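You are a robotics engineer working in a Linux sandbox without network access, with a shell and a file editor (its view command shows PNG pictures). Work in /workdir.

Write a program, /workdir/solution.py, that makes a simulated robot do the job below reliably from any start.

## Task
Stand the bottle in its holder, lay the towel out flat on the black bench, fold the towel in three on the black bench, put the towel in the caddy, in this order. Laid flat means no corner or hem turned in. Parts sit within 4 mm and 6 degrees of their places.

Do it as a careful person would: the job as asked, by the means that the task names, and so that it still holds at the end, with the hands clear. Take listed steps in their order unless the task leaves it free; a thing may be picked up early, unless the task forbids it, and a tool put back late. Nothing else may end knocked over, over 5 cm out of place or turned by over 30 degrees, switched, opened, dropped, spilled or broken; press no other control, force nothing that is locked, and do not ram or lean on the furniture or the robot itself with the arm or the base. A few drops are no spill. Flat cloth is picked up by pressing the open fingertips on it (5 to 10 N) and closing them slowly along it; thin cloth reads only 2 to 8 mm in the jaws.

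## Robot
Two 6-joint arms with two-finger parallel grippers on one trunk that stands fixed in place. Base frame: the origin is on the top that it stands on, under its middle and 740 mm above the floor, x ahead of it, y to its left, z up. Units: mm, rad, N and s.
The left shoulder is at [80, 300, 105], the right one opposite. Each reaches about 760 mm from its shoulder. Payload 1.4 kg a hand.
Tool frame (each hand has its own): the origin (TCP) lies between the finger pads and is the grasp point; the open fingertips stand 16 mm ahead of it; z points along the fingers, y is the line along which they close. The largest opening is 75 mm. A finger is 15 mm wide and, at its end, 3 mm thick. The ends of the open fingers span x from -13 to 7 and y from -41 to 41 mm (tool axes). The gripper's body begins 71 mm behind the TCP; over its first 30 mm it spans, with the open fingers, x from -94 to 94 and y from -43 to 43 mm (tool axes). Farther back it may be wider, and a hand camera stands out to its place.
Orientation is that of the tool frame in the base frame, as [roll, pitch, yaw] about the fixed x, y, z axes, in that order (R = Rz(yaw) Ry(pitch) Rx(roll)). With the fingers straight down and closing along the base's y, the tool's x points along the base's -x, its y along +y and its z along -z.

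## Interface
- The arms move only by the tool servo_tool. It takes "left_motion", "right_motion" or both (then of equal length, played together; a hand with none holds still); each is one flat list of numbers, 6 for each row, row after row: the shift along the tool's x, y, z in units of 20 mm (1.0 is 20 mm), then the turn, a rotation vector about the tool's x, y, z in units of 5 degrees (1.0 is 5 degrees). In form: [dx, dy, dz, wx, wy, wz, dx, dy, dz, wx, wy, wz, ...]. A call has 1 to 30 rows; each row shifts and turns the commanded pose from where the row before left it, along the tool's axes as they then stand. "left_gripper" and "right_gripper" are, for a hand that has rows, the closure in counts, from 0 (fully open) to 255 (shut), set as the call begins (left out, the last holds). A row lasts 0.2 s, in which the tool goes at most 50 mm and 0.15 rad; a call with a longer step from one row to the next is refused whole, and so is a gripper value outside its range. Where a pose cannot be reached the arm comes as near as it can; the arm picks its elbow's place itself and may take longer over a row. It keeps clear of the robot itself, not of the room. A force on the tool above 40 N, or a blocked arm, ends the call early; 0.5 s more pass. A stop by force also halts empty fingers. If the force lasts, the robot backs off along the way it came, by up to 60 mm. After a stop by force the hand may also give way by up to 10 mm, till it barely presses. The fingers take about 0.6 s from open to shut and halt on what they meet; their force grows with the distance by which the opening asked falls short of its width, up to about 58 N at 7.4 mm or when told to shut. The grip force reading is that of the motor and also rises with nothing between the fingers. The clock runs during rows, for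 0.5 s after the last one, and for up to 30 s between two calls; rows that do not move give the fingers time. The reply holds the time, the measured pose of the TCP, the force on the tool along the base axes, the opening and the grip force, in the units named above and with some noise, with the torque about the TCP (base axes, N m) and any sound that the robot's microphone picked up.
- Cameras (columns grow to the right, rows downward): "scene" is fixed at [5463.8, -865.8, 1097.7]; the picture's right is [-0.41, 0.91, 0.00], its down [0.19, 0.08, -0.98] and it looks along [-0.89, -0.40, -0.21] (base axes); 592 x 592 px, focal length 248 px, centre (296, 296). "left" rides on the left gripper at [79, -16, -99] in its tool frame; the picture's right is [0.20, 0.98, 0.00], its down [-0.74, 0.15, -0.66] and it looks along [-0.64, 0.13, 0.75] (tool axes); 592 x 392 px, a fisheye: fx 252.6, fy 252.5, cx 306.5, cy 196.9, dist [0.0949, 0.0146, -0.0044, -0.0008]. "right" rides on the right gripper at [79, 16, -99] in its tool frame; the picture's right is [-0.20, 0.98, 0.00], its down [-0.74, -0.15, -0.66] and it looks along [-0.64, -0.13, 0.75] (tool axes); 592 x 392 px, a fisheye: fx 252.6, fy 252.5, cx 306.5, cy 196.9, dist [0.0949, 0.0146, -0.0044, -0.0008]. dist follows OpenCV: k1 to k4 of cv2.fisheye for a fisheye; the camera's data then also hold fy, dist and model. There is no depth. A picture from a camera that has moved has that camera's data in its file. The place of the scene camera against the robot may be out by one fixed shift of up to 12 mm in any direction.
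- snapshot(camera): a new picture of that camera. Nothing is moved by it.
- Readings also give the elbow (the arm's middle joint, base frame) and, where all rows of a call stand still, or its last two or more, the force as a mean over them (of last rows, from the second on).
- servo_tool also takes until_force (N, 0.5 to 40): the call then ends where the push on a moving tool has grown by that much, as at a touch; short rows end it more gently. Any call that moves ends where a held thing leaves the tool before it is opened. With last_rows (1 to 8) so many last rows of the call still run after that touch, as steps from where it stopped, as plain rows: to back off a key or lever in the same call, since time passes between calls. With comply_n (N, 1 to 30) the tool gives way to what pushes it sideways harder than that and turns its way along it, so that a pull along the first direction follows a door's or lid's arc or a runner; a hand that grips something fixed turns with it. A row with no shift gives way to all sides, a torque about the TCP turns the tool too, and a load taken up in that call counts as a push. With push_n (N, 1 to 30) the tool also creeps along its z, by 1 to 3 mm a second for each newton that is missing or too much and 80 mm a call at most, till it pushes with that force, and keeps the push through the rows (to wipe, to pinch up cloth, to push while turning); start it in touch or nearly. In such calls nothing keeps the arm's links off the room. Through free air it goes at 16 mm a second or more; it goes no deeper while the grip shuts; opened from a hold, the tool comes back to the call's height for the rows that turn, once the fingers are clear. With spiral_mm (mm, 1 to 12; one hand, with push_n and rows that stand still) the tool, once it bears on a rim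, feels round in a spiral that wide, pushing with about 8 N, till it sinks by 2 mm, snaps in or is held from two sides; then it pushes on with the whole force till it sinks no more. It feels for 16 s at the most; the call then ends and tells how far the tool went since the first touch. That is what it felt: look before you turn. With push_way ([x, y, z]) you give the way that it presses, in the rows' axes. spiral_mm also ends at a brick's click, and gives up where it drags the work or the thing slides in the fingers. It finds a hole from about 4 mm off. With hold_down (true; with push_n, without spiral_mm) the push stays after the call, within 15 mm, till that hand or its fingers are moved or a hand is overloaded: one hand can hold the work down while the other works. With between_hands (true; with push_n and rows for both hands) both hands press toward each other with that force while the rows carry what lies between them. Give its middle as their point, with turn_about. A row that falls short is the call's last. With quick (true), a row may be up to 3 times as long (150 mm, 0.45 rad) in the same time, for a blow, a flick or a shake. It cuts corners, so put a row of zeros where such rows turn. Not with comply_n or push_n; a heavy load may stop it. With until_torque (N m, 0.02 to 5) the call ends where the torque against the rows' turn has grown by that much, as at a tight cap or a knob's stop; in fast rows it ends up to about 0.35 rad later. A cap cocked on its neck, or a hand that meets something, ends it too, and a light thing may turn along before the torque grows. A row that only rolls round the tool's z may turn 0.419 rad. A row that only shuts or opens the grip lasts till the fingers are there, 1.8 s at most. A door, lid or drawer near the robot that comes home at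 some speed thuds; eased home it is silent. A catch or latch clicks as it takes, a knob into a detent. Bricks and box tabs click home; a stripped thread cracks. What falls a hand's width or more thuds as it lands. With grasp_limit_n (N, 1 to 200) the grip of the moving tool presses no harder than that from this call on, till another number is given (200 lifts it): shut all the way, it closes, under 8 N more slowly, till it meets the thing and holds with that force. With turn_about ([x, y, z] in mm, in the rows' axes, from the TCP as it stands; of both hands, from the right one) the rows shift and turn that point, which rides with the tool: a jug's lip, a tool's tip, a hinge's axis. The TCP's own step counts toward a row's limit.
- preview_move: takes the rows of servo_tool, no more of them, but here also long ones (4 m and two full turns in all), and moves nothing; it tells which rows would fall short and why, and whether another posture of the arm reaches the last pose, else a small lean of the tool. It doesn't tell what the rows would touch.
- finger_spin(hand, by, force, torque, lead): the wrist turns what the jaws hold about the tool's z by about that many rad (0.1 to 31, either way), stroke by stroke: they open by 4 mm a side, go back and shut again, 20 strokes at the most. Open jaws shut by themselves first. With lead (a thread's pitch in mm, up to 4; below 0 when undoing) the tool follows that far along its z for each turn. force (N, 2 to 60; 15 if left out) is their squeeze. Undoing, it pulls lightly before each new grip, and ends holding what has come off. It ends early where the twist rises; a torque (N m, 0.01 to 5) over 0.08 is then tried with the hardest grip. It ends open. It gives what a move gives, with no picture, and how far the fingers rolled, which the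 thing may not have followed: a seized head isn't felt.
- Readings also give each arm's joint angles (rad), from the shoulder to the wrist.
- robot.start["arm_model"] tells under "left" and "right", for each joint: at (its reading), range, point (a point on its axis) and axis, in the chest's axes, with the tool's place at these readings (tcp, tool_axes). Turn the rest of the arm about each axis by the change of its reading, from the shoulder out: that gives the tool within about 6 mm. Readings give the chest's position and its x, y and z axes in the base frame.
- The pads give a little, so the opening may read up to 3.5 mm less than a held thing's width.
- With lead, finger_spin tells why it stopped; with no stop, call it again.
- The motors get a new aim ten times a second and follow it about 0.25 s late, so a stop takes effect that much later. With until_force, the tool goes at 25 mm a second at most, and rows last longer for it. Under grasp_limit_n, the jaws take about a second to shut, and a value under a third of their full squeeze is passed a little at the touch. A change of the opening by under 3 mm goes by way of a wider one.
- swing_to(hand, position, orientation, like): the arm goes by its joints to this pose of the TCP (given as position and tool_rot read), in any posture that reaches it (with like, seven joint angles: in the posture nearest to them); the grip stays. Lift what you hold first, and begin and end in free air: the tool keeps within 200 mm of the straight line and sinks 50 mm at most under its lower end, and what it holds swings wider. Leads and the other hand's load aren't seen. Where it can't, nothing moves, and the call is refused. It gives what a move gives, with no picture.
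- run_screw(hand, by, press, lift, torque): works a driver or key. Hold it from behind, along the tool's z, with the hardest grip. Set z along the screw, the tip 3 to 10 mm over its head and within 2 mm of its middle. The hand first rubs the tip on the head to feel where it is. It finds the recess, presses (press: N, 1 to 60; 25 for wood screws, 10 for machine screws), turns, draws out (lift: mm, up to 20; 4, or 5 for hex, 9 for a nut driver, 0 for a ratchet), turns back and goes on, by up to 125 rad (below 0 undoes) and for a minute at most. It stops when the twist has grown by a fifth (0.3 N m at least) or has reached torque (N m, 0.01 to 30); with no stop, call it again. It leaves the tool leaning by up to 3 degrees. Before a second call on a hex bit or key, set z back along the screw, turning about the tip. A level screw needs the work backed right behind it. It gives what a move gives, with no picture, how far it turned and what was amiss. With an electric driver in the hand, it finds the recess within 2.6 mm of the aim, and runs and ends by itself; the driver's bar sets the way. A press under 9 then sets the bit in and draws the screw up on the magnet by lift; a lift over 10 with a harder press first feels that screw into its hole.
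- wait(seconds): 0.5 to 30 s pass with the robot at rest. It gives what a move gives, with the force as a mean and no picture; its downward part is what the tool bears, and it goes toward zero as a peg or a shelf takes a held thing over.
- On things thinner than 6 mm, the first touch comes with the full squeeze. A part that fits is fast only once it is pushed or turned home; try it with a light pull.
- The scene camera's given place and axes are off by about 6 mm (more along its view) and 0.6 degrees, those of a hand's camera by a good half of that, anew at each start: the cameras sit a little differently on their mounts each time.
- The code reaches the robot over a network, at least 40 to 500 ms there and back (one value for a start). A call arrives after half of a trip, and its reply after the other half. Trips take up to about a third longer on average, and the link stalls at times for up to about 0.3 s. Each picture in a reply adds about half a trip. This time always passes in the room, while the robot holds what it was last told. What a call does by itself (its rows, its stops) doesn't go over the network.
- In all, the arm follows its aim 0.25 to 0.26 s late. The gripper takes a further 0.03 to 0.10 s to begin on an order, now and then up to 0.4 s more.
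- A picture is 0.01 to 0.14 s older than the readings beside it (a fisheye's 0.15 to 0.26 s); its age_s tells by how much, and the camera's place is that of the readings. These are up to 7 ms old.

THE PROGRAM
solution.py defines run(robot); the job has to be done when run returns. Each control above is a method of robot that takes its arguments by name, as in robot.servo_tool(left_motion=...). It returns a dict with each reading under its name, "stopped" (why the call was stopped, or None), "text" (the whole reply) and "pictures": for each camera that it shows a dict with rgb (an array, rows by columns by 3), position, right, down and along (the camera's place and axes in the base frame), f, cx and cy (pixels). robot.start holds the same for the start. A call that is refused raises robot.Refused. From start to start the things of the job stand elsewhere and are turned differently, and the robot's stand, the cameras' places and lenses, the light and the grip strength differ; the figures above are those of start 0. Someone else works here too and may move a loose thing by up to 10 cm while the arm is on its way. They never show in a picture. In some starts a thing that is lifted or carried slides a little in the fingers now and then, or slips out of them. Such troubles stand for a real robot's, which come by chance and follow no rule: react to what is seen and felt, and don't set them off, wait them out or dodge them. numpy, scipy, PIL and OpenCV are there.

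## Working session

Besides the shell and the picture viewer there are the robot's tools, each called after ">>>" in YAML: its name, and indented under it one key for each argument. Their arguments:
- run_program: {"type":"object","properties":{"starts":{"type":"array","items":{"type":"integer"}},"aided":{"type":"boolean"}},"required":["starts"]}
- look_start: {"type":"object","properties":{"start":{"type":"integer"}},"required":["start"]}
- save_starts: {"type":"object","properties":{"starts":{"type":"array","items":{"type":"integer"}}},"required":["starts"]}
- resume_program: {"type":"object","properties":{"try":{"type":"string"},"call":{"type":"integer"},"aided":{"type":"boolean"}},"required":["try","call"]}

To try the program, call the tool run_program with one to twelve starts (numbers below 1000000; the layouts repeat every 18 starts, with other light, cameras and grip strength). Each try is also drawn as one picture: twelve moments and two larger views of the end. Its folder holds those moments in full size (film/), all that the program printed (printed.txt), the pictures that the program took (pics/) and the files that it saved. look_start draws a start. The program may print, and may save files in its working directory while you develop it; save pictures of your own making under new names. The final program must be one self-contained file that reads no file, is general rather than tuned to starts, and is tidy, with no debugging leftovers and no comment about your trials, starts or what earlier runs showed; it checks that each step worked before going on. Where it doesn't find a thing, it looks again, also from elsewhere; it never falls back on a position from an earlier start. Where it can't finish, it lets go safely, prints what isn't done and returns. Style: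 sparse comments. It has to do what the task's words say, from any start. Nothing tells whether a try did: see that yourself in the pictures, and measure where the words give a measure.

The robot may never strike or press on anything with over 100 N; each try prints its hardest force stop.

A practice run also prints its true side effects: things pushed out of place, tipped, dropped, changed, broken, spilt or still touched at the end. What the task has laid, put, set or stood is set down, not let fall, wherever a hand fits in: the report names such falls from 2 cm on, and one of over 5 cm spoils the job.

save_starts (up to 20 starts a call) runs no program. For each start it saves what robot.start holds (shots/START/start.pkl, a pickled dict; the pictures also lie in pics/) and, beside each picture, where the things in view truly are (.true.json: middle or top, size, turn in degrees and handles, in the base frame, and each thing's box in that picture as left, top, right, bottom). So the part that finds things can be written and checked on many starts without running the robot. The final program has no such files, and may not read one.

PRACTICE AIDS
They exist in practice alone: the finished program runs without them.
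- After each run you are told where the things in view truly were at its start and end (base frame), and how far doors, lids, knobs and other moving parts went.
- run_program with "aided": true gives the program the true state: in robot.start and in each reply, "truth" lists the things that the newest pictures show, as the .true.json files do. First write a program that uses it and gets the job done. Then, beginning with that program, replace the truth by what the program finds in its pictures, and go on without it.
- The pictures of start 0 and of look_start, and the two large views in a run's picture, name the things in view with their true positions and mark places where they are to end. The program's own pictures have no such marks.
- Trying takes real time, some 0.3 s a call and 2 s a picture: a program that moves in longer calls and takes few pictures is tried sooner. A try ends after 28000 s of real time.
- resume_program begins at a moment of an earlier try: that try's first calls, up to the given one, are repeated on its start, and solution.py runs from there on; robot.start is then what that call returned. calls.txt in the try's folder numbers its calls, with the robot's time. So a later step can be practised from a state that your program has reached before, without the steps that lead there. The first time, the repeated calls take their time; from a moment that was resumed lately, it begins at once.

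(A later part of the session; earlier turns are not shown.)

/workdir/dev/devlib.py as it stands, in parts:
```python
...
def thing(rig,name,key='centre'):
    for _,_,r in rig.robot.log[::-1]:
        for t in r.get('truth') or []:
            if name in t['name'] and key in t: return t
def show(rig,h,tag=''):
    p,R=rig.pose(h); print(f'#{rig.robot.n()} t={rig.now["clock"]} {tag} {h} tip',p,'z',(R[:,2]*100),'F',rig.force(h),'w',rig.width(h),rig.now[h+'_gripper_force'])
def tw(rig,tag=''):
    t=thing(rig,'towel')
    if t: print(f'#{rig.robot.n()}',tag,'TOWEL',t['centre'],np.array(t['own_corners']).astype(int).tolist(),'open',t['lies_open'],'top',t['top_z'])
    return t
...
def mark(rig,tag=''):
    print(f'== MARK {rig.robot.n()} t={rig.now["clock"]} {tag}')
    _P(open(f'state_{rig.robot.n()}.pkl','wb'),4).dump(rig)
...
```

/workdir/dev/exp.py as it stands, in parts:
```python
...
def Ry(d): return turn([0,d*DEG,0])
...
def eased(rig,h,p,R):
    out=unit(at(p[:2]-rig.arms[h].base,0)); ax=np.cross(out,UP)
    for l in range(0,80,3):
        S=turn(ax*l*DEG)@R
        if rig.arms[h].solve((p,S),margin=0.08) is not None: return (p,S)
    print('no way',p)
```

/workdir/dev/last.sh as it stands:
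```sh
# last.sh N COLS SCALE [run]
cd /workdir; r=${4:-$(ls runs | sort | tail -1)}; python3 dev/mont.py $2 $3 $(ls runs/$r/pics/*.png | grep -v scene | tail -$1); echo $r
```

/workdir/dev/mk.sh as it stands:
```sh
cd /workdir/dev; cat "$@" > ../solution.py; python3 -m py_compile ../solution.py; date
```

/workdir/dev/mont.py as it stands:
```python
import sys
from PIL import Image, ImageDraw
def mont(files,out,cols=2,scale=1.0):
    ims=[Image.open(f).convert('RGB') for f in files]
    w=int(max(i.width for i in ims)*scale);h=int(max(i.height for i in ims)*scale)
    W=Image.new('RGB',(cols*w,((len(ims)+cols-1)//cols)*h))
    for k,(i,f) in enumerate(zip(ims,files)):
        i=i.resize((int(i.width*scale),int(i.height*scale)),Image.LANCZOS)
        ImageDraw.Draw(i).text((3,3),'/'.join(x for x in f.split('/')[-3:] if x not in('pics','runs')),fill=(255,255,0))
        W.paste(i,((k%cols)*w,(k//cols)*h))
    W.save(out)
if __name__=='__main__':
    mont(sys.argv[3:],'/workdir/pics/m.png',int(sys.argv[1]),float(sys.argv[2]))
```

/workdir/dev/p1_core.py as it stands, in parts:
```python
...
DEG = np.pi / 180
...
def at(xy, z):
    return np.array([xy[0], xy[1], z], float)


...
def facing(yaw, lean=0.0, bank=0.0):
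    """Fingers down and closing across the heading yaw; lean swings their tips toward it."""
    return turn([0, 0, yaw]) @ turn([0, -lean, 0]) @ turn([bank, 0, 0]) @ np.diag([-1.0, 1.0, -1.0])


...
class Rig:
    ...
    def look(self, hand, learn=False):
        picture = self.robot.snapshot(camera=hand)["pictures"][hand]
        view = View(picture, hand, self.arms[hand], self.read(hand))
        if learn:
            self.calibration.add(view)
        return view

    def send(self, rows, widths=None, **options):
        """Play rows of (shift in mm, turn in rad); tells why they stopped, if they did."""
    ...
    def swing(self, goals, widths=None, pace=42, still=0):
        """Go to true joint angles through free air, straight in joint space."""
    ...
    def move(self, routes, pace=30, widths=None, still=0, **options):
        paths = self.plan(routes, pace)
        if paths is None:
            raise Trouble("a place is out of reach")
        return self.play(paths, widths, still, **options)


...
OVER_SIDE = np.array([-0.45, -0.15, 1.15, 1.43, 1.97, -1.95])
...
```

View /workdir/pics/m.png

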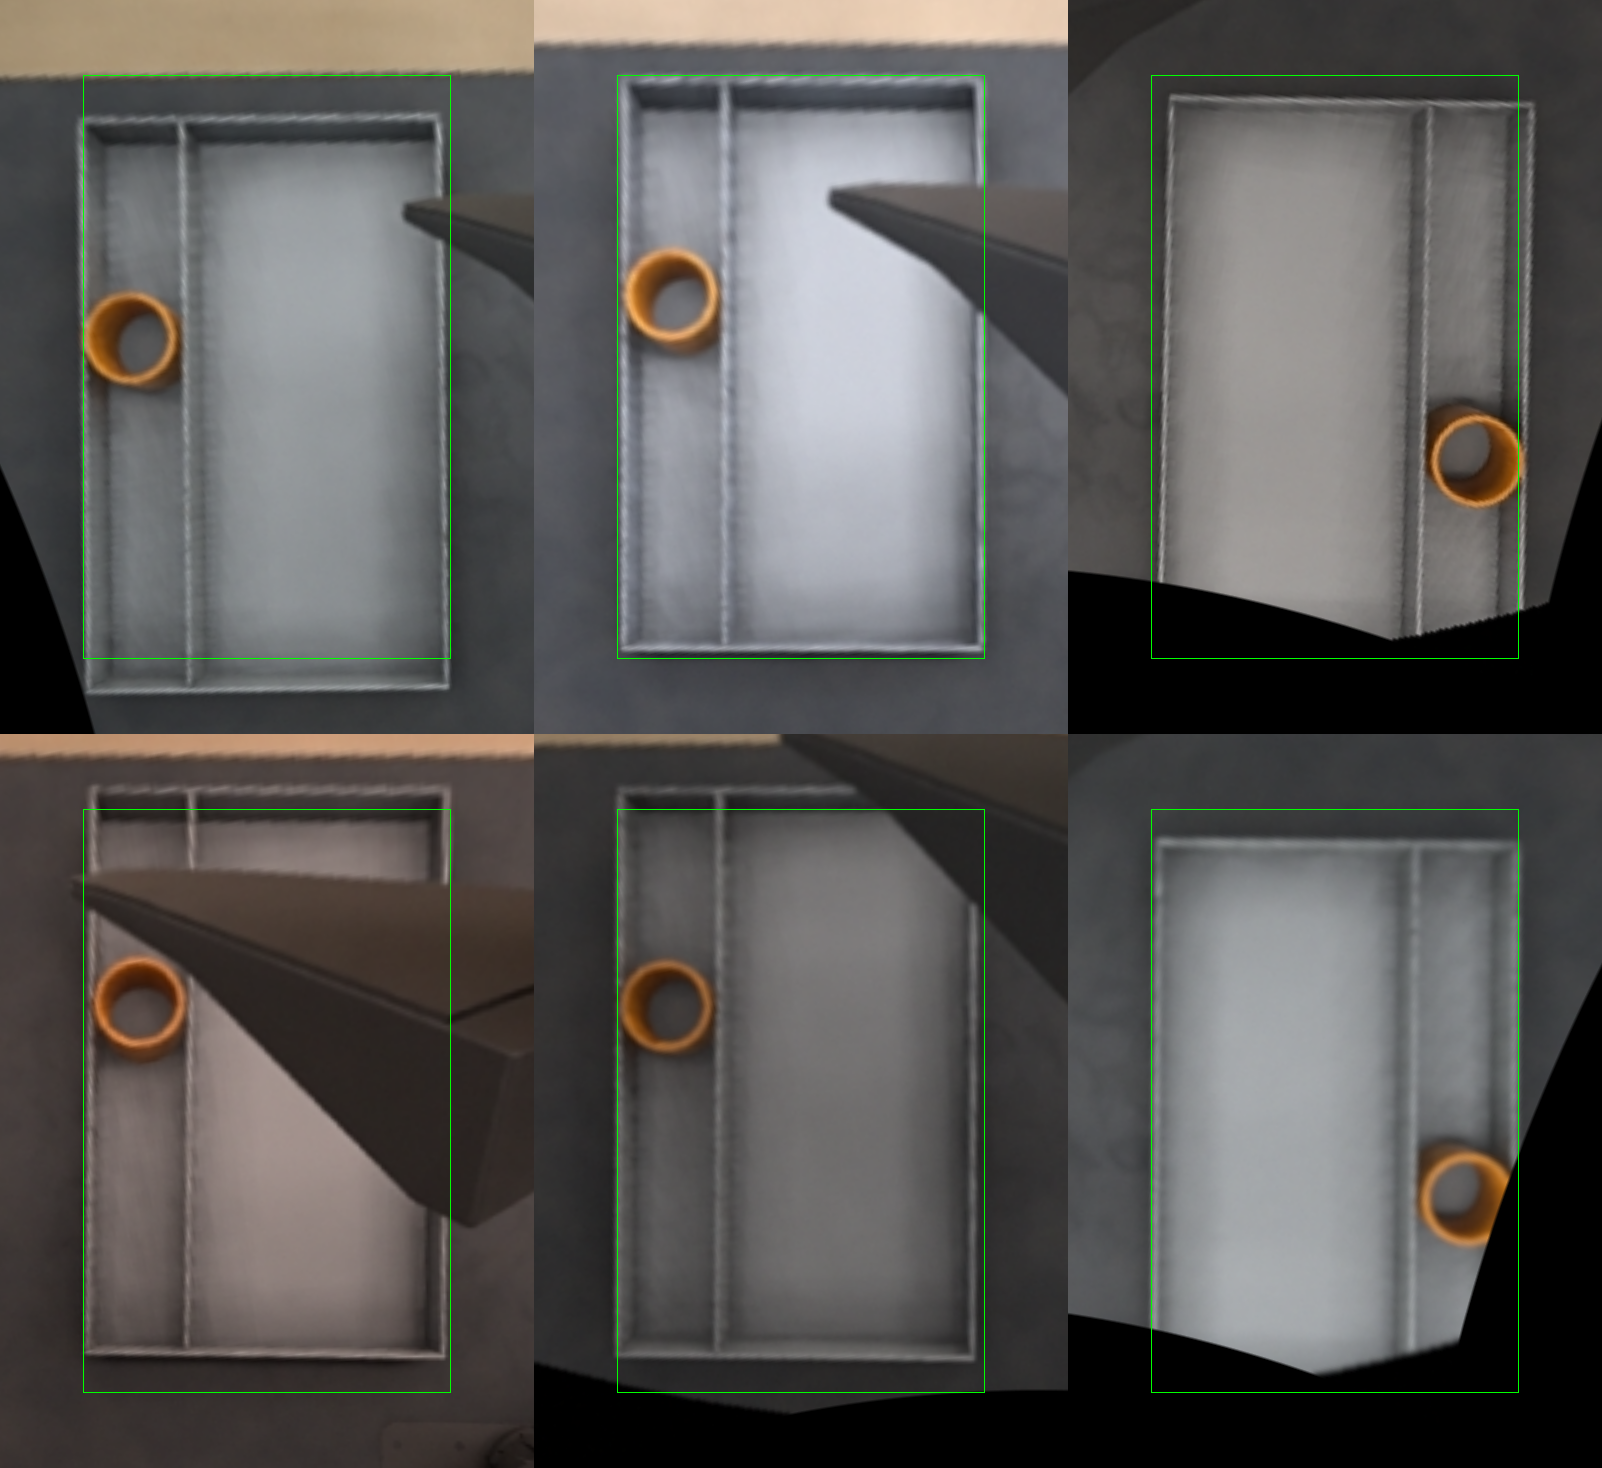

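```bash
cd /workdir/dev; cat > t6.py <<'EOF'
RESUME=('028_start11',124)
def go(rig):
    h='left'; o='right'; R=facing(90*DEG); y=612
    E=lambda x,y,z,R: eased(rig,h,np.array([x,y,z],float),R)
    for x,z,l,y in ((370,310,52,620),(360,275,48,620),(320,240,42,615),(260,185,32,610),(200,120,20,605),(150,60,10,602),(120,16,0,601)):
        r=E(x,y,z,Ry(-l)@R); rig.move({h:[r]},pace=20); show(rig,h); rig.look(h); tw(rig)
    mark(rig)
    rig.send({h:[[0]*6]*3},{h:22}); rig.move({h:[(at((120,601),90),R)]}); rig.look(h); tw(rig)
    rig.swing({h:OVER_SIDE},{h:75},still=2); rig.look(h); print(thing(rig,'towel'))
EOF
sh mk.sh p1_core.py devlib.py exp.py t6.py
```

```text
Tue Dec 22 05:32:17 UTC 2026
```

>>> resume_program:
  try: "028_start11"
  call: 124
  aided: true

```text
start 11: the program ran to its end; ended at 238 s after 19 calls; force stops 0; side effects: none; picture: runs/029_start11/film.png
truly, at the start (base frame, mm): towel middle [300.0, 84.0, 14.0], its own corners [[340.0, 62.0, 1.0], [380.0, 117.0, 1.0], [195.0, 112.0, 1.0], [205.0, -46.0, 1.0]], 36% lying open; black bench top [125.0, 300.0, 0.0], turned 90.0 degrees; caddy top [265.0, 600.0, 4.0], turned 90.0 degrees; caddy middle [265.0, 630.0, 21.0], turned 90.0 degrees
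truly, at the end (base frame, mm): lens cleaner bottle middle [37.0, -118.0, 53.0], turned -120.0 degrees; towel middle [261.0, 596.0, 11.0], its own corners [[405.0, 546.0, 31.0], [125.0, 579.0, 36.0], [115.0, 638.0, 6.0], [397.0, 614.0, 33.0]], 33% lying open; black bench top [125.0, 300.0, 0.0], turned 90.0 degrees; caddy top [265.0, 600.0, 4.0], turned 90.0 degrees; caddy middle [265.0, 630.0, 21.0], turned 90.0 degrees
#125 t=220.0  left tip [371.7 620.4 305. ] z [ 81.    1.2 -58.7] F [ 3.5 10.9  6.9] w 3.3 60.0
#126  TOWEL [390.0, 610.0, 185.0] [[405, 549, 54], [371, 603, 314], [371, 643, 295], [406, 623, 40]] open 0.09 top 320.0
#127 t=221.1  left tip [361.2 619.1 280.4] z [ 75.2   0.4 -65.9] F [2.2 3.1 3.6] w 3.3 60.3
#128  TOWEL [381.0, 606.0, 161.0] [[401, 542, 31], [361, 602, 291], [359, 643, 272], [397, 616, 15]] open 0.09 top 297.0
#129 t=222.4  left tip [323.6 615.4 237.5] z [ 67.3  -1.2 -73.9] F [3.  8.6 5.2] w 3.3 59.8
#130  TOWEL [364.0, 602.0, 125.0] [[431, 544, 5], [324, 600, 251], [321, 640, 232], [427, 613, 5]] open 0.15 top 252.0
#131 t=224.1  left tip [263.  610.4 183.5] z [ 53.7  -1.2 -84.3] F [1.2 9.5 4.5] w 3.3 59.9
#132  TOWEL [316.0, 598.0, 81.0] [[425, 550, 25], [265, 595, 200], [259, 634, 180], [408, 617, 30]] open 0.2 top 200.0
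#133 t=225.8  left tip [202.7 604.5 119. ] z [ 35.2  -1.  -93.6] F [0.5 3.6 1.9] w 3.3 59.5
#134  TOWEL [288.0, 594.0, 43.0] [[423, 551, 24], [210, 590, 139], [198, 627, 119], [405, 618, 32]] open 0.26 top 139.0
#135 t=227.3  left tip [152.4 601.4  61.6] z [ 18.3  -0.6 -98.3] F [1.7 3.6 2.6] w 3.3 60.1
#136  TOWEL [273.0, 593.0, 21.0] [[421, 551, 27], [164, 588, 83], [150, 626, 58], [404, 618, 32]] open 0.3 top 83.0
#137 t=228.6  left tip [122.  601.6  20.9] z [   2.     0.9 -100. ] F [0.8 0.3 3. ] w 3.3 59.7
#138  TOWEL [261.0, 596.0, 12.0] [[405, 546, 31], [138, 588, 43], [120, 618, 13], [397, 614, 33]] open 0.33 top 43.0
== MARK 138 t=228.6 
#141  TOWEL [261.0, 596.0, 11.0] [[405, 546, 31], [125, 579, 36], [115, 638, 6], [397, 614, 33]] open 0.33 top 36.0
{'name': 'towel', 'centre': [261.0, 596.0, 11.0], 'corners': [[407.0, 630.0, 14.0], [118.0, 649.0, 5.0], [113.0, 562.0, 10.0], [405.0, 546.0, 31.0]], 'top_z': 36.0, 'own_corners': [[405.0, 546.0, 31.0], [125.0, 579.0, 36.0], [115.0, 638.0, 6.0], [397.0, 614.0, 33.0]], 'lies_open': 0.33}
== MARK 143 t=237.4 end
real time in calls 72
```

```bash
cd /workdir; sh dev/last.sh 9 3 1.0
```

```text
029_start11
```

View /workdir/pics/m.png

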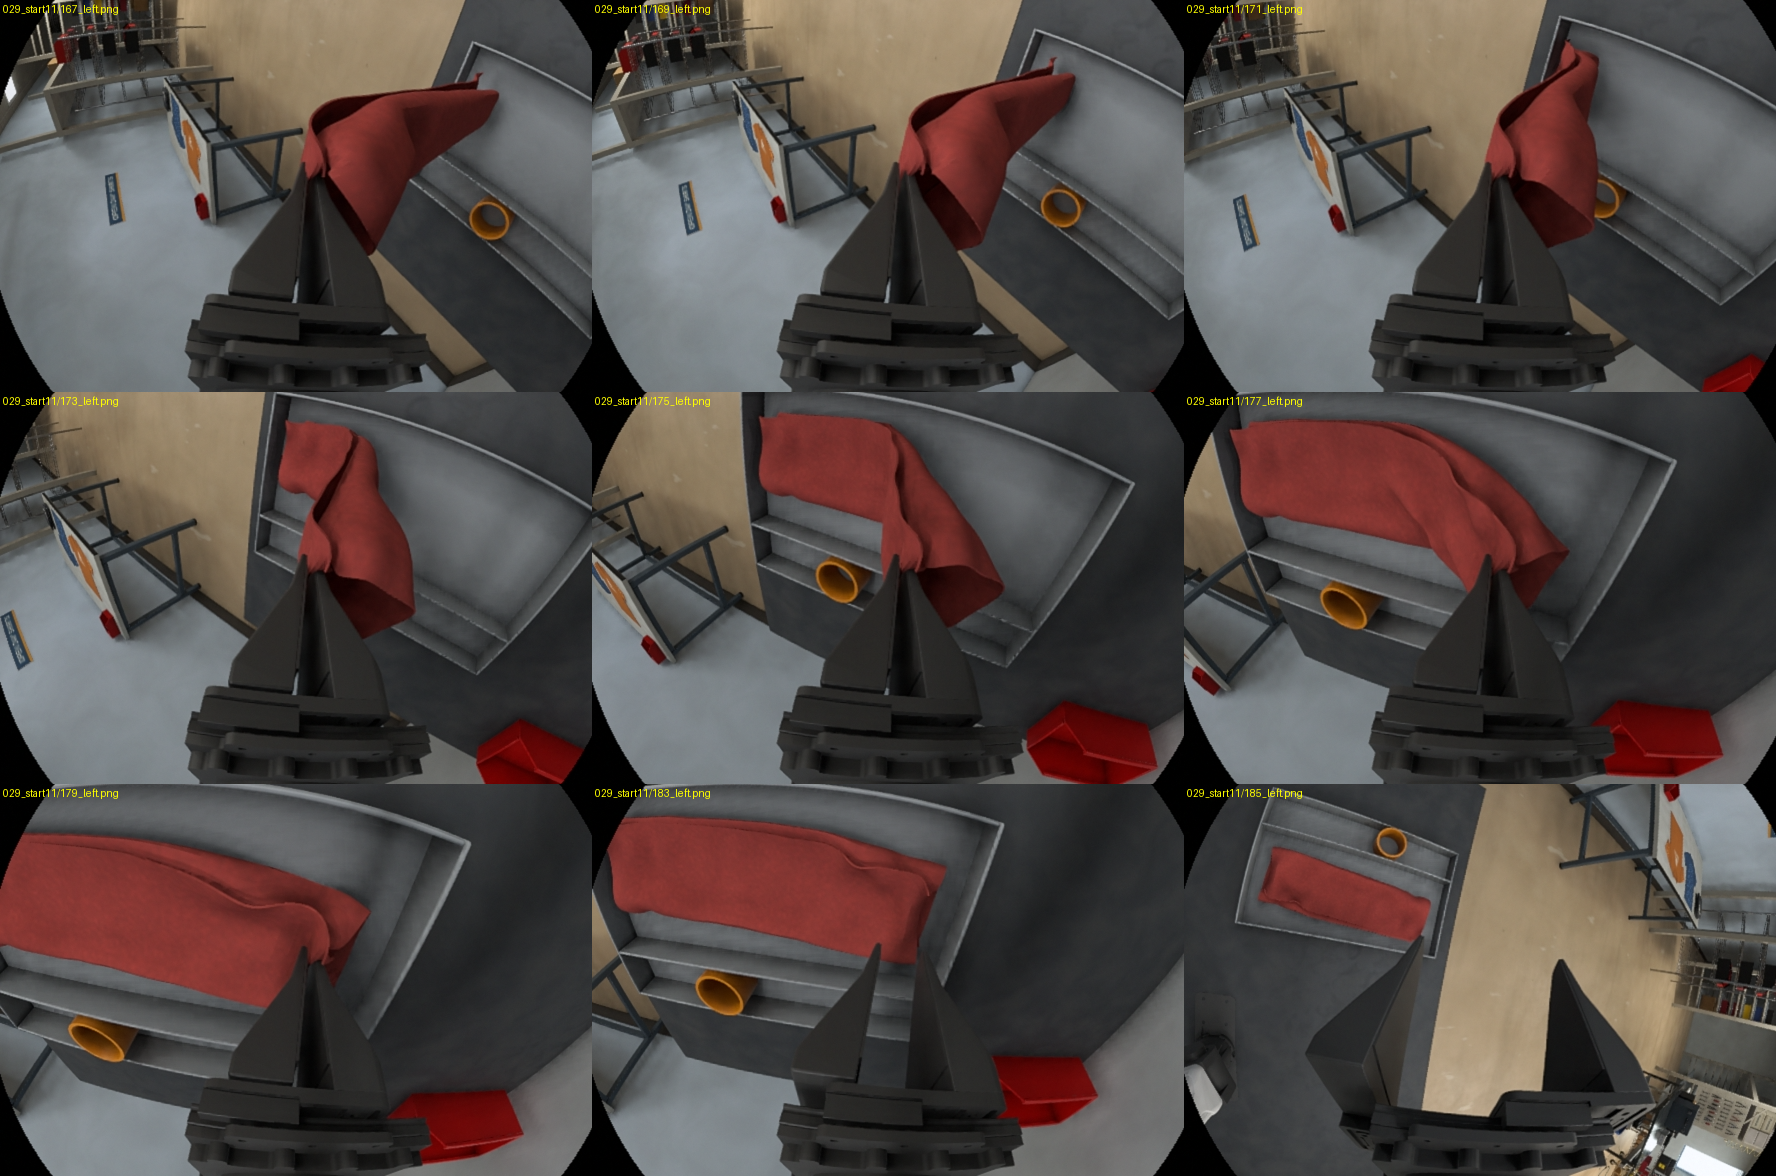

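```bash
cd /workdir; ls; ls dev; cat dev/p1_core.py
```

```text
__pycache__
dev
pics
runs
shots
solution.py
start0
ana.py
ana2.py
ana3.py
ana4.py
ana5.py
ba.py
ba_005_start0.pkl
ba_005_start4.pkl
cam.py
chk.py
cv.py
design.py
devlib.py
exp.py
geo.py
geo2.py
geo3.py
kin.py
last.sh
mk.sh
mont.py
mot.py
off.py
p1_core.py
stiff.py
t1.py
t2.py
t3.py
t4.py
t5.py
t6.py
t7.py
td.py
v005_0.pkl
v005_4.pkl
view_search.py
ws.py
import cv2
import numpy as np

HANDS = ("left", "right")
SIDE = {"left": 1.0, "right": -1.0}
JOINTS = [0, 1, 3, 4, 5, 6]
DEG = np.pi / 180
UP = np.array([0.0, 0.0, 1.0])
TIP = np.array([0.0, 0.0, 16.0])
OPENING = 75.0


class Trouble(Exception):
    """A step cannot be done."""


# ---------------------------------------------------------------- geometry

def turn(vector):
    return cv2.Rodrigues(np.asarray(vector, float))[0]


def turn_of(matrix):
    return cv2.Rodrigues(matrix)[0].ravel()


def squared(matrix):
    u, _, vt = np.linalg.svd(np.asarray(matrix, float))
    return u @ vt


def norm(v):
    return np.linalg.norm(v, axis=-1)


def unit(v):
    return v / (norm(v)[..., None] + 1e-12)


def at(xy, z):
    return np.array([xy[0], xy[1], z], float)


def heading(v):
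    return np.arctan2(v[1], v[0])


def way(angle):
    return np.array([np.cos(angle), np.sin(angle)])


def wrapped(angle, period=2 * np.pi):
    return (angle + period / 2) % period - period / 2


def facing(yaw, lean=0.0, bank=0.0):
    """Fingers down and closing across the heading yaw; lean swings their tips toward it."""
    return turn([0, 0, yaw]) @ turn([0, -lean, 0]) @ turn([bank, 0, 0]) @ np.diag([-1.0, 1.0, -1.0])


class Arm:
    """Kinematics of one arm. A pose is (fingertip point, tool axes)."""

    SAG = np.array([0, 0.08, 0.32, 0.15, 0, 0]) * DEG
    STIFFNESS = np.array([80, 80, 80, 10, 10, 10]) * 1000.0

    def __init__(self, start, hand):
        model, chest = start["arm_model"][hand], np.array(start["chest position"])
        self.zero = np.array(model["at"])[JOINTS]
        self.limits = np.array(model["range"])[JOINTS]
        self.points = np.array(model["point"])[JOINTS] + chest
        self.axes = unit(np.array(model["axis"])[JOINTS])
        self.tool = squared(np.array(model["tool_axes"]).T)
        self.tip = np.array(model["tcp"]) + chest + self.tool @ TIP
        self.base = self.points[0, :2]
        picture = start["pictures"][hand]
        lens = squared(np.array([picture[k] for k in ("right", "down", "along")]).T)
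        self.mount = self.tool.T @ (picture["position"] - self.tip), self.tool.T @ lens
        self.errors = np.zeros(18)  # joint offsets; the camera's shift and turn; the base's shift and turn

    def chain(self, q, as_read=False):
        base = np.zeros(6) if as_read else self.errors[12:]
        R, points, axes = turn(base[3:]), [], []
        t = base[:3] + self.points[0] - R @ self.points[0]
        for point, axis, angle in zip(self.points, self.axes, q - self.zero):
            points.append(R @ point + t)
            axes.append(R @ axis)
            R = R @ turn(axis * angle)
            t = points[-1] - R @ point
        return R @ self.tip + t, R @ self.tool, np.array(points), np.array(axes)

    def pose(self, q):
        return self.chain(q)[:2]

    def reported(self, read):
        """The TCP and tool axes that the robot reports at these joint readings."""
        tip, R = self.chain(read, as_read=True)[:2]
        return tip - R @ TIP, R

    def camera(self, q):
        tip, R = self.pose(q)
        return tip + R @ (self.mount[0] + self.errors[6:9]), R @ turn(self.errors[9:12]) @ self.mount[1]

    def error(self, q):
        """True joint angles less the read ones: offsets, and sag under the arm's weight."""
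        _, R, P, A = self.chain(q)
        centres = np.vstack([(P[1:4] + P[2:5]) / 2, P[5], P[5] + R @ [10, 0, 40]])
        weights = np.triu(np.ones((6, 5)), -1) * [12.8, 9.8, 3.9, 3.9, 6.9]
        levers = (weights @ centres - weights.sum(1)[:, None] * P) / 1000
        return self.errors[:6] + self.SAG * (levers[:, 0] * A[:, 1] - levers[:, 1] * A[:, 0])

    def pushing(self, q, force):
        """The aim for the soft joints that makes the fingertips push with this force at q."""
        tip, _, P, A = self.chain(q)
        return q + np.cross(A, tip - P) @ force / self.STIFFNESS

    def solve(self, pose, seed=None, margin=0.04):
        """True joint angles for a pose, or None."""
        if seed is None:
            bearing = heading(pose[0][:2] - self.base) * self.axes[0, 2]
            seed = np.r_[bearing, 0.4, 1.6, 0.9, 1.57, 0]
        q = np.array(seed, float)
        low, high = (self.limits + self.error(q)[:, None] + [margin, -margin]).T
        for _ in range(40):
            tip, R, P, A = self.chain(q)
            miss = np.r_[pose[0] - tip, 200 * turn_of(pose[1] @ R.T)]
            if norm(miss) < 0.1:
                return q
            J = np.vstack([np.cross(A, tip - P).T, 200 * A.T])
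            step = np.linalg.solve(J.T @ J + 30 * np.eye(6), J.T @ miss)
            q, last = np.clip(q + step / max(1, abs(step).max() / 0.5), low, high), q
            if norm(q - last) < 1e-4:
                break
        return None


# ---------------------------------------------------------------- pictures

class View:
    """One picture of a hand's fisheye camera, placed by the calibrated arm."""

    # Outline of the open gripper in the left camera, with a margin; mirrored for the right one.
    GRIPPER = np.array([(236, 132), (252, 140), (228, 308), (295, 312), (312, 290), (345, 288),
                        (356, 175), (376, 158), (392, 168), (470, 262), (492, 322), (448, 400),
                        (175, 400), (140, 345), (104, 268), (120, 238)]) - np.array([306.5, 196.9])

    def __init__(self, picture, hand, arm, read):
        self.rgb, self.hand, self.arm, self.read = np.asarray(picture["rgb"]), hand, arm, read
        self.focal = np.array([picture["f"], picture["fy"]])
        self.centre = np.array([picture["cx"], picture["cy"]])
        self.dist = picture["dist"]
        self.play = np.zeros(6)
        free = np.zeros(self.rgb.shape[:2], np.uint8)
        cv2.circle(free, tuple(int(c) for c in self.centre), int(1.21 * self.focal[0]), 1, -1)
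        self.lens = free > 0
        outline = self.GRIPPER * [SIDE[hand], 1] * self.focal / 252.6 + self.centre
        self.free = cv2.fillPoly(free, [outline.astype(np.int32)], 0) > 0
        self.place()

    def place(self):
        self.q = self.read + self.arm.error(self.read) + self.play
        self.eye, self.axes = self.arm.camera(self.q)

    def bent(self, angle):
        k, a = self.dist, np.minimum(angle, 1.5) ** 2
        return angle * (1 + a * (k[0] + a * (k[1] + a * (k[2] + a * k[3]))))

    def pixel(self, points):
        local = (np.asarray(points, float) - self.eye) @ self.axes
        angle = np.arctan2(norm(local[..., :2]), local[..., 2])
        return self.centre + self.focal * unit(local[..., :2]) * self.bent(angle)[..., None]

    def local_ray(self, pixels):
        m = (np.asarray(pixels, float) - self.centre) / self.focal
        table = np.linspace(0, 1.5, 600)
        angle = np.interp(norm(m), self.bent(table), table)[..., None]
        return np.concatenate([unit(m) * np.sin(angle), np.cos(angle)], -1)

    def ray(self, pixels):
        return self.local_ray(pixels) @ self.axes.T

    def ground(self, pixels, z=0.0):
        ray = self.ray(pixels)
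        return self.eye + ray * ((z - self.eye[2]) / np.minimum(ray[..., 2:], -1e-3))

    def sample(self, image, points):
        uv = self.pixel(points).astype(np.float32)
        flat = uv.reshape(-1, uv.shape[-2], 2)
        out = cv2.remap(np.asarray(image, np.float32), flat, None, cv2.INTER_LINEAR)
        return out.reshape(uv.shape[:-1] + image.shape[2:])


def grid(x0, x1, y0, y1, step, z=0.0):
    X, Y = np.meshgrid(np.arange(x0, x1, step), np.arange(y0, y1, step), indexing="ij")
    return np.stack([X, Y, np.full(X.shape, z)], -1).astype(float)


def blur(image, sigma):
    return cv2.GaussianBlur(np.asarray(image, np.float32), (0, 0), sigma)


def disc(radius):
    return cv2.getStructuringElement(cv2.MORPH_ELLIPSE, (2 * radius + 1, 2 * radius + 1))


def shrunk(mask, radius):
    return cv2.erode(mask.astype(np.uint8), disc(radius)) > 0


def grown(mask, radius):
    return cv2.dilate(mask.astype(np.uint8), disc(radius)) > 0


# ---------------------------------------------------------------- self-calibration

GRAIN = grid(-160, 680, -760, 760, 2.0)


def bench_grain(view):
    """The bench's faint mottling seen from above, and where it shows."""
    smooth = blur(view.rgb, 1.2) + 4
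    level = np.log(smooth.mean(2))
    slope = np.hypot(*np.gradient(level))
    plain = view.free & (smooth.max(2) < 1.42 * smooth.min(2)) & (smooth.mean(2) < 160) & (slope < 0.022)
    near = norm(GRAIN - view.eye) ** 2 < 1000 * view.eye[2]
    mask = ((view.sample(shrunk(plain, 2), GRAIN) > 0.99) & near).astype(np.float32)
    level = view.sample(np.log(view.rgb.mean(2) + 4), GRAIN) * mask
    grain = blur(level, 1) / (blur(mask, 1) + 1e-4) - blur(level, 5) / (blur(mask, 5) + 1e-4)
    grain = np.clip(grain, -0.04, 0.04) * mask
    return grain / (np.sqrt(blur(grain ** 2, 8) / (blur(mask, 8) + 1e-3)) + 0.002), mask


def match_grain(first, second, reach, half=20):
    """Pairs of bench points at which two views show the same patch."""
    (a, mask_a), (b, mask_b) = first, second
    shared = cv2.blur(mask_a * mask_b, (2 * half, 2 * half))
    edge, pairs = half + reach, []
    for x in range(edge, a.shape[0] - edge, half):
        for y in range(edge, a.shape[1] - edge, half):
            if shared[x, y] < 0.6:
                continue
            fit = cv2.matchTemplate(b[x - edge:x + edge, y - edge:y + edge],
                                    a[x - half:x + half, y - half:y + half], cv2.TM_CCORR_NORMED)
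            _, peak, _, (j, i) = cv2.minMaxLoc(fit)
            if peak > 0.5 and 0 < i < 2 * reach and 0 < j < 2 * reach:
                sides = np.array([[fit[i - 1, j], fit[i + 1, j]], [fit[i, j - 1], fit[i, j + 1]]])
                fine = (sides[:, 1] - sides[:, 0]) / (4 * peak - 2 * sides.sum(1) + 1e-9)
                pairs.append((GRAIN[x, y], GRAIN[x, y] + at(2 * (fine + [i - reach, j - reach]), 0)))
    return np.array(pairs).reshape(-1, 2, 3)


def cross_matrix(vectors):
    return np.cross(np.eye(3), vectors[..., None, :])


class Calibration:
    """Fits the arms' errors so that all views agree on the bench's mottling."""

    SPREAD = np.repeat([1.5 * DEG, 3.0, 0.4 * DEG, 4.0, 0.5 * DEG], [6, 3, 3, 3, 3])
    PLAY = 0.15 * DEG

    def __init__(self, views):
        self.views, self.values = list(views), np.zeros(36 + 6 * len(views))
        for reach in (36, 12, 4):
            self.grains, self.links = [], []
            for i in range(len(views)):
                self.link(i, reach)
            self.agreed = self.adjust(reach, 12)

    def add(self, view):
        self.views.append(view)
        self.values = np.r_[self.values, np.zeros(6)]
        self.link(len(self.views) - 1, 8)
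        self.adjust(4, 5)

    def link(self, i, reach):
        a = self.views[i]
        self.grains.append(bench_grain(a))
        for j, b in enumerate(self.views[:min(i, 20)]):
            pairs = match_grain(self.grains[i], self.grains[j], reach)
            if len(pairs) >= 3:
                self.links.append((i, j, unit(pairs[:, 0] - a.eye) @ a.axes, unit(pairs[:, 1] - b.eye) @ b.axes))

    def motion(self, i):
        """Which values move the camera of view i, and how."""
        view = self.views[i]
        _, R, P, A = view.arm.chain(view.q)
        joints = np.vstack([np.cross(A, view.eye - P).T, A.T])
        base = np.eye(6)
        base[:3, 3:] = -cross_matrix(view.eye - P[0])
        index = np.r_[18 * HANDS.index(view.hand) + np.arange(18), 36 + 6 * i + np.arange(6)]
        return index, np.hstack([joints, np.kron(np.eye(2), R), base, joints])

    def adjust(self, reach, rounds):
        spread = np.r_[self.SPREAD, self.SPREAD, np.full(len(self.values) - 36, self.PLAY)]
        for k in range(rounds):
            motions = [self.motion(i) for i in range(len(self.views))]
            H, slope, agreed = np.diag(spread ** -2.0), self.values / spread ** 2, 0
            tolerance = max(0.7, reach * 0.5 * 0.65 ** k) / 250
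            for i, j, rays_a, rays_b in self.links:
                a, b = self.views[i], self.views[j]
                rays = rays_a @ a.axes.T
                drops = -rays * (a.eye[2] / rays[:, 2:])
                slide = np.eye(3) - (rays / rays[:, 2:])[:, :, None] * UP
                seen = a.eye + drops - b.eye
                along = unit(seen)
                across = (np.eye(3) - along[:, :, None] * along[:, None]) / norm(seen)[:, None, None]
                by_a = across @ np.concatenate([slide, -slide @ cross_matrix(drops)], 2)
                by_b = np.concatenate([-across, cross_matrix(along)], 2)
                J = np.hstack([by_a.reshape(-1, 6) @ motions[i][1], by_b.reshape(-1, 6) @ motions[j][1]])
                index = np.r_[motions[i][0], motions[j][0]]
                miss = along - rays_b @ b.axes.T
                weight = np.repeat((tolerance / (tolerance ** 2 + norm(miss) ** 2)) ** 2, 3)
                np.add.at(H, np.ix_(index, index), J.T @ (J * weight[:, None]))
                np.add.at(slope, index, J.T @ (weight * miss.ravel()))
                agreed += np.sum(norm(miss) < 1 / 250)
            self.values = self.values - np.linalg.solve(H, slope)
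            for view, (index, _) in zip(self.views, motions):
                view.arm.errors, view.play = np.split(self.values[index], [18])
                view.place()
        return agreed


# ---------------------------------------------------------------- motion

def between(a, b, t):
    return a[0] + (b[0] - a[0]) * t, turn(turn_of(b[1] @ a[1].T) * t) @ a[1]


def steps_for(a, b, pace):
    shift = (b[0] - b[1] @ TIP) - (a[0] - a[1] @ TIP)
    return max(norm(shift) / pace, norm(b[0] - a[0]) / pace, norm(turn_of(b[1] @ a[1].T)) / 0.13)


class Rig:
    """Both arms, moved and read in calibrated coordinates."""

    def __init__(self, robot):
        self.robot, self.now = robot, robot.start
        self.arms = {hand: Arm(robot.start, hand) for hand in HANDS}
        self.sent = {hand: self.read(hand) for hand in HANDS}  # joint readings last asked for
        self.adrift = set(HANDS)  # hands whose commanded pose is only roughly known
        self.calibration = None

    def read(self, hand):
        return np.array(self.now[hand + "_joint angles"])[JOINTS]

    def joints(self, hand):
        return self.read(hand) + self.arms[hand].error(self.read(hand))

    def aim(self, hand):
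        return self.sent[hand] + self.arms[hand].error(self.sent[hand])

    def pose(self, hand):
        return self.arms[hand].pose(self.joints(hand))

    def width(self, hand):
        return self.now[hand + "_gripper_width"]

    def force(self, hand):
        return np.array(self.now[hand + "_ft_force"])

    def look(self, hand, learn=False):
        picture = self.robot.snapshot(camera=hand)["pictures"][hand]
        view = View(picture, hand, self.arms[hand], self.read(hand))
        if learn:
            self.calibration.add(view)
        return view

    def send(self, rows, widths=None, **options):
        """Play rows of (shift in mm, turn in rad); tells why they stopped, if they did."""
        count = max([len(r) for r in rows.values()] + [1])
        scale = [20] * 3 + [5 * DEG] * 3
        hands = set(rows) | set(widths or ())
        for first in range(0, count, 30):
            call = dict(options)
            for hand in hands:
                block = np.zeros((min(30, count - first), 6))
                part = np.reshape(rows.get(hand, []), (-1, 6))[first:first + 30]
                block[:len(part)] = part / scale
                call[hand + "_motion"] = block.ravel().tolist()
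                if widths and hand in widths:
                    call[hand + "_gripper"] = int(round(255 * np.clip(1 - widths[hand] / OPENING, 0, 1)))
            self.now = self.robot.servo_tool(**call)
            if self.now["stopped"] or "out of reach" in self.now["text"]:
                return self.now["stopped"] or "out of reach"
        return None

    def play(self, paths, widths=None, still=0, **options):
        """Follow lists of true joint angles."""
        rows = {}
        for hand, path in paths.items():
            arm = self.arms[hand]
            reads = [self.sent[hand]] + [q - arm.error(q) for q in path]
            poses = [arm.reported(read) for read in reads]
            rows[hand] = [np.r_[Ra.T @ (b - a), turn_of(Ra.T @ Rb)] for (a, Ra), (b, Rb) in zip(poses, poses[1:])]
            rows[hand] += [np.zeros(6)] * still
            self.sent[hand] = reads[-1]
        stopped = self.send(rows, widths, **options)
        for hand in paths if stopped else ():
            self.sent[hand] = self.read(hand)
            self.adrift.add(hand)
        return stopped

    def swing(self, goals, widths=None, pace=42, still=0):
        """Go to true joint angles through free air, straight in joint space."""
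        count = 1
        for hand, goal in goals.items():
            poses = [self.arms[hand].pose(q) for q in np.linspace(self.aim(hand), goal, 13)]
            count = max(count, int(12 * max(steps_for(a, b, pace) for a, b in zip(poses, poses[1:]))) + 1)
        paths = {hand: np.linspace(self.aim(hand), goal, count + 1)[1:] for hand, goal in goals.items()}
        stopped = self.play(paths, widths, still)
        for hand in () if stopped else self.adrift & set(goals):
            tcp, R = self.arms[hand].reported(self.sent[hand])
            rpy = [np.arctan2(R[2, 1], R[2, 2]), -np.arcsin(R[2, 0]), np.arctan2(R[1, 0], R[0, 0])]
            self.now = self.robot.swing_to(hand=hand, position=tcp.tolist(), orientation=[float(a) for a in rpy],
                                           like=np.insert(self.read(hand), 2, 0).tolist())
            self.adrift.discard(hand)
        return stopped

    def plan(self, routes, pace=30, starts=None):
        """Joint paths along straight lines through each hand's poses, or None if out of reach."""
        starts = starts or {hand: self.aim(hand) for hand in routes}
        chains = {hand: [self.arms[hand].pose(starts[hand])] + list(route) for hand, route in routes.items()}
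        paths = {hand: [starts[hand]] for hand in routes}
        for k in range(len(next(iter(routes.values())))):
            count = int(max(steps_for(c[k], c[k + 1], pace) for c in chains.values())) + 1
            for hand, chain in chains.items():
                for t in np.arange(1, count + 1) / count:
                    q = self.arms[hand].solve(between(chain[k], chain[k + 1], t), paths[hand][-1], 0.0)
                    if q is None:
                        return None
                    paths[hand].append(q)
        return {hand: path[1:] for hand, path in paths.items()}

    def move(self, routes, pace=30, widths=None, still=0, **options):
        paths = self.plan(routes, pace)
        if paths is None:
            raise Trouble("a place is out of reach")
        return self.play(paths, widths, still, **options)


OVER_MIDDLE = np.array([0.2, -0.2, 1.27, 1.43, 1.05, 1.62])
OVER_SIDE = np.array([-0.45, -0.15, 1.15, 1.43, 1.97, -1.95])
PARKED = np.array([0.1, -0.1, 1.45, 1.25, 1.57, 0.0])
TOUR = [OVER_MIDDLE, np.array([-0.63, -0.72, 2.46, 1.33, 0.28, 1.17]), np.array([-0.01, 0.44, 1.46, 1.2, 0.17, 0.5]),
        np.array([0.9, -0.37, 1.85, 1.25, 1.61, -1.48]), OVER_SIDE]


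def survey(rig):
    """Look from several postures, calibrate, and return the views."""
    rig.swing({hand: PARKED for hand in HANDS})
    views = []
    for goals in zip(TOUR, TOUR[::-1]):
        rig.swing(dict(zip(HANDS, goals)), still=2)
        views += [rig.look(hand) for hand in HANDS]
    rig.swing({hand: PARKED for hand in HANDS})
    rig.calibration = Calibration(views)
    if rig.calibration.agreed < 60:
        raise Trouble("the cameras could not be calibrated on the bench")
    return views
```

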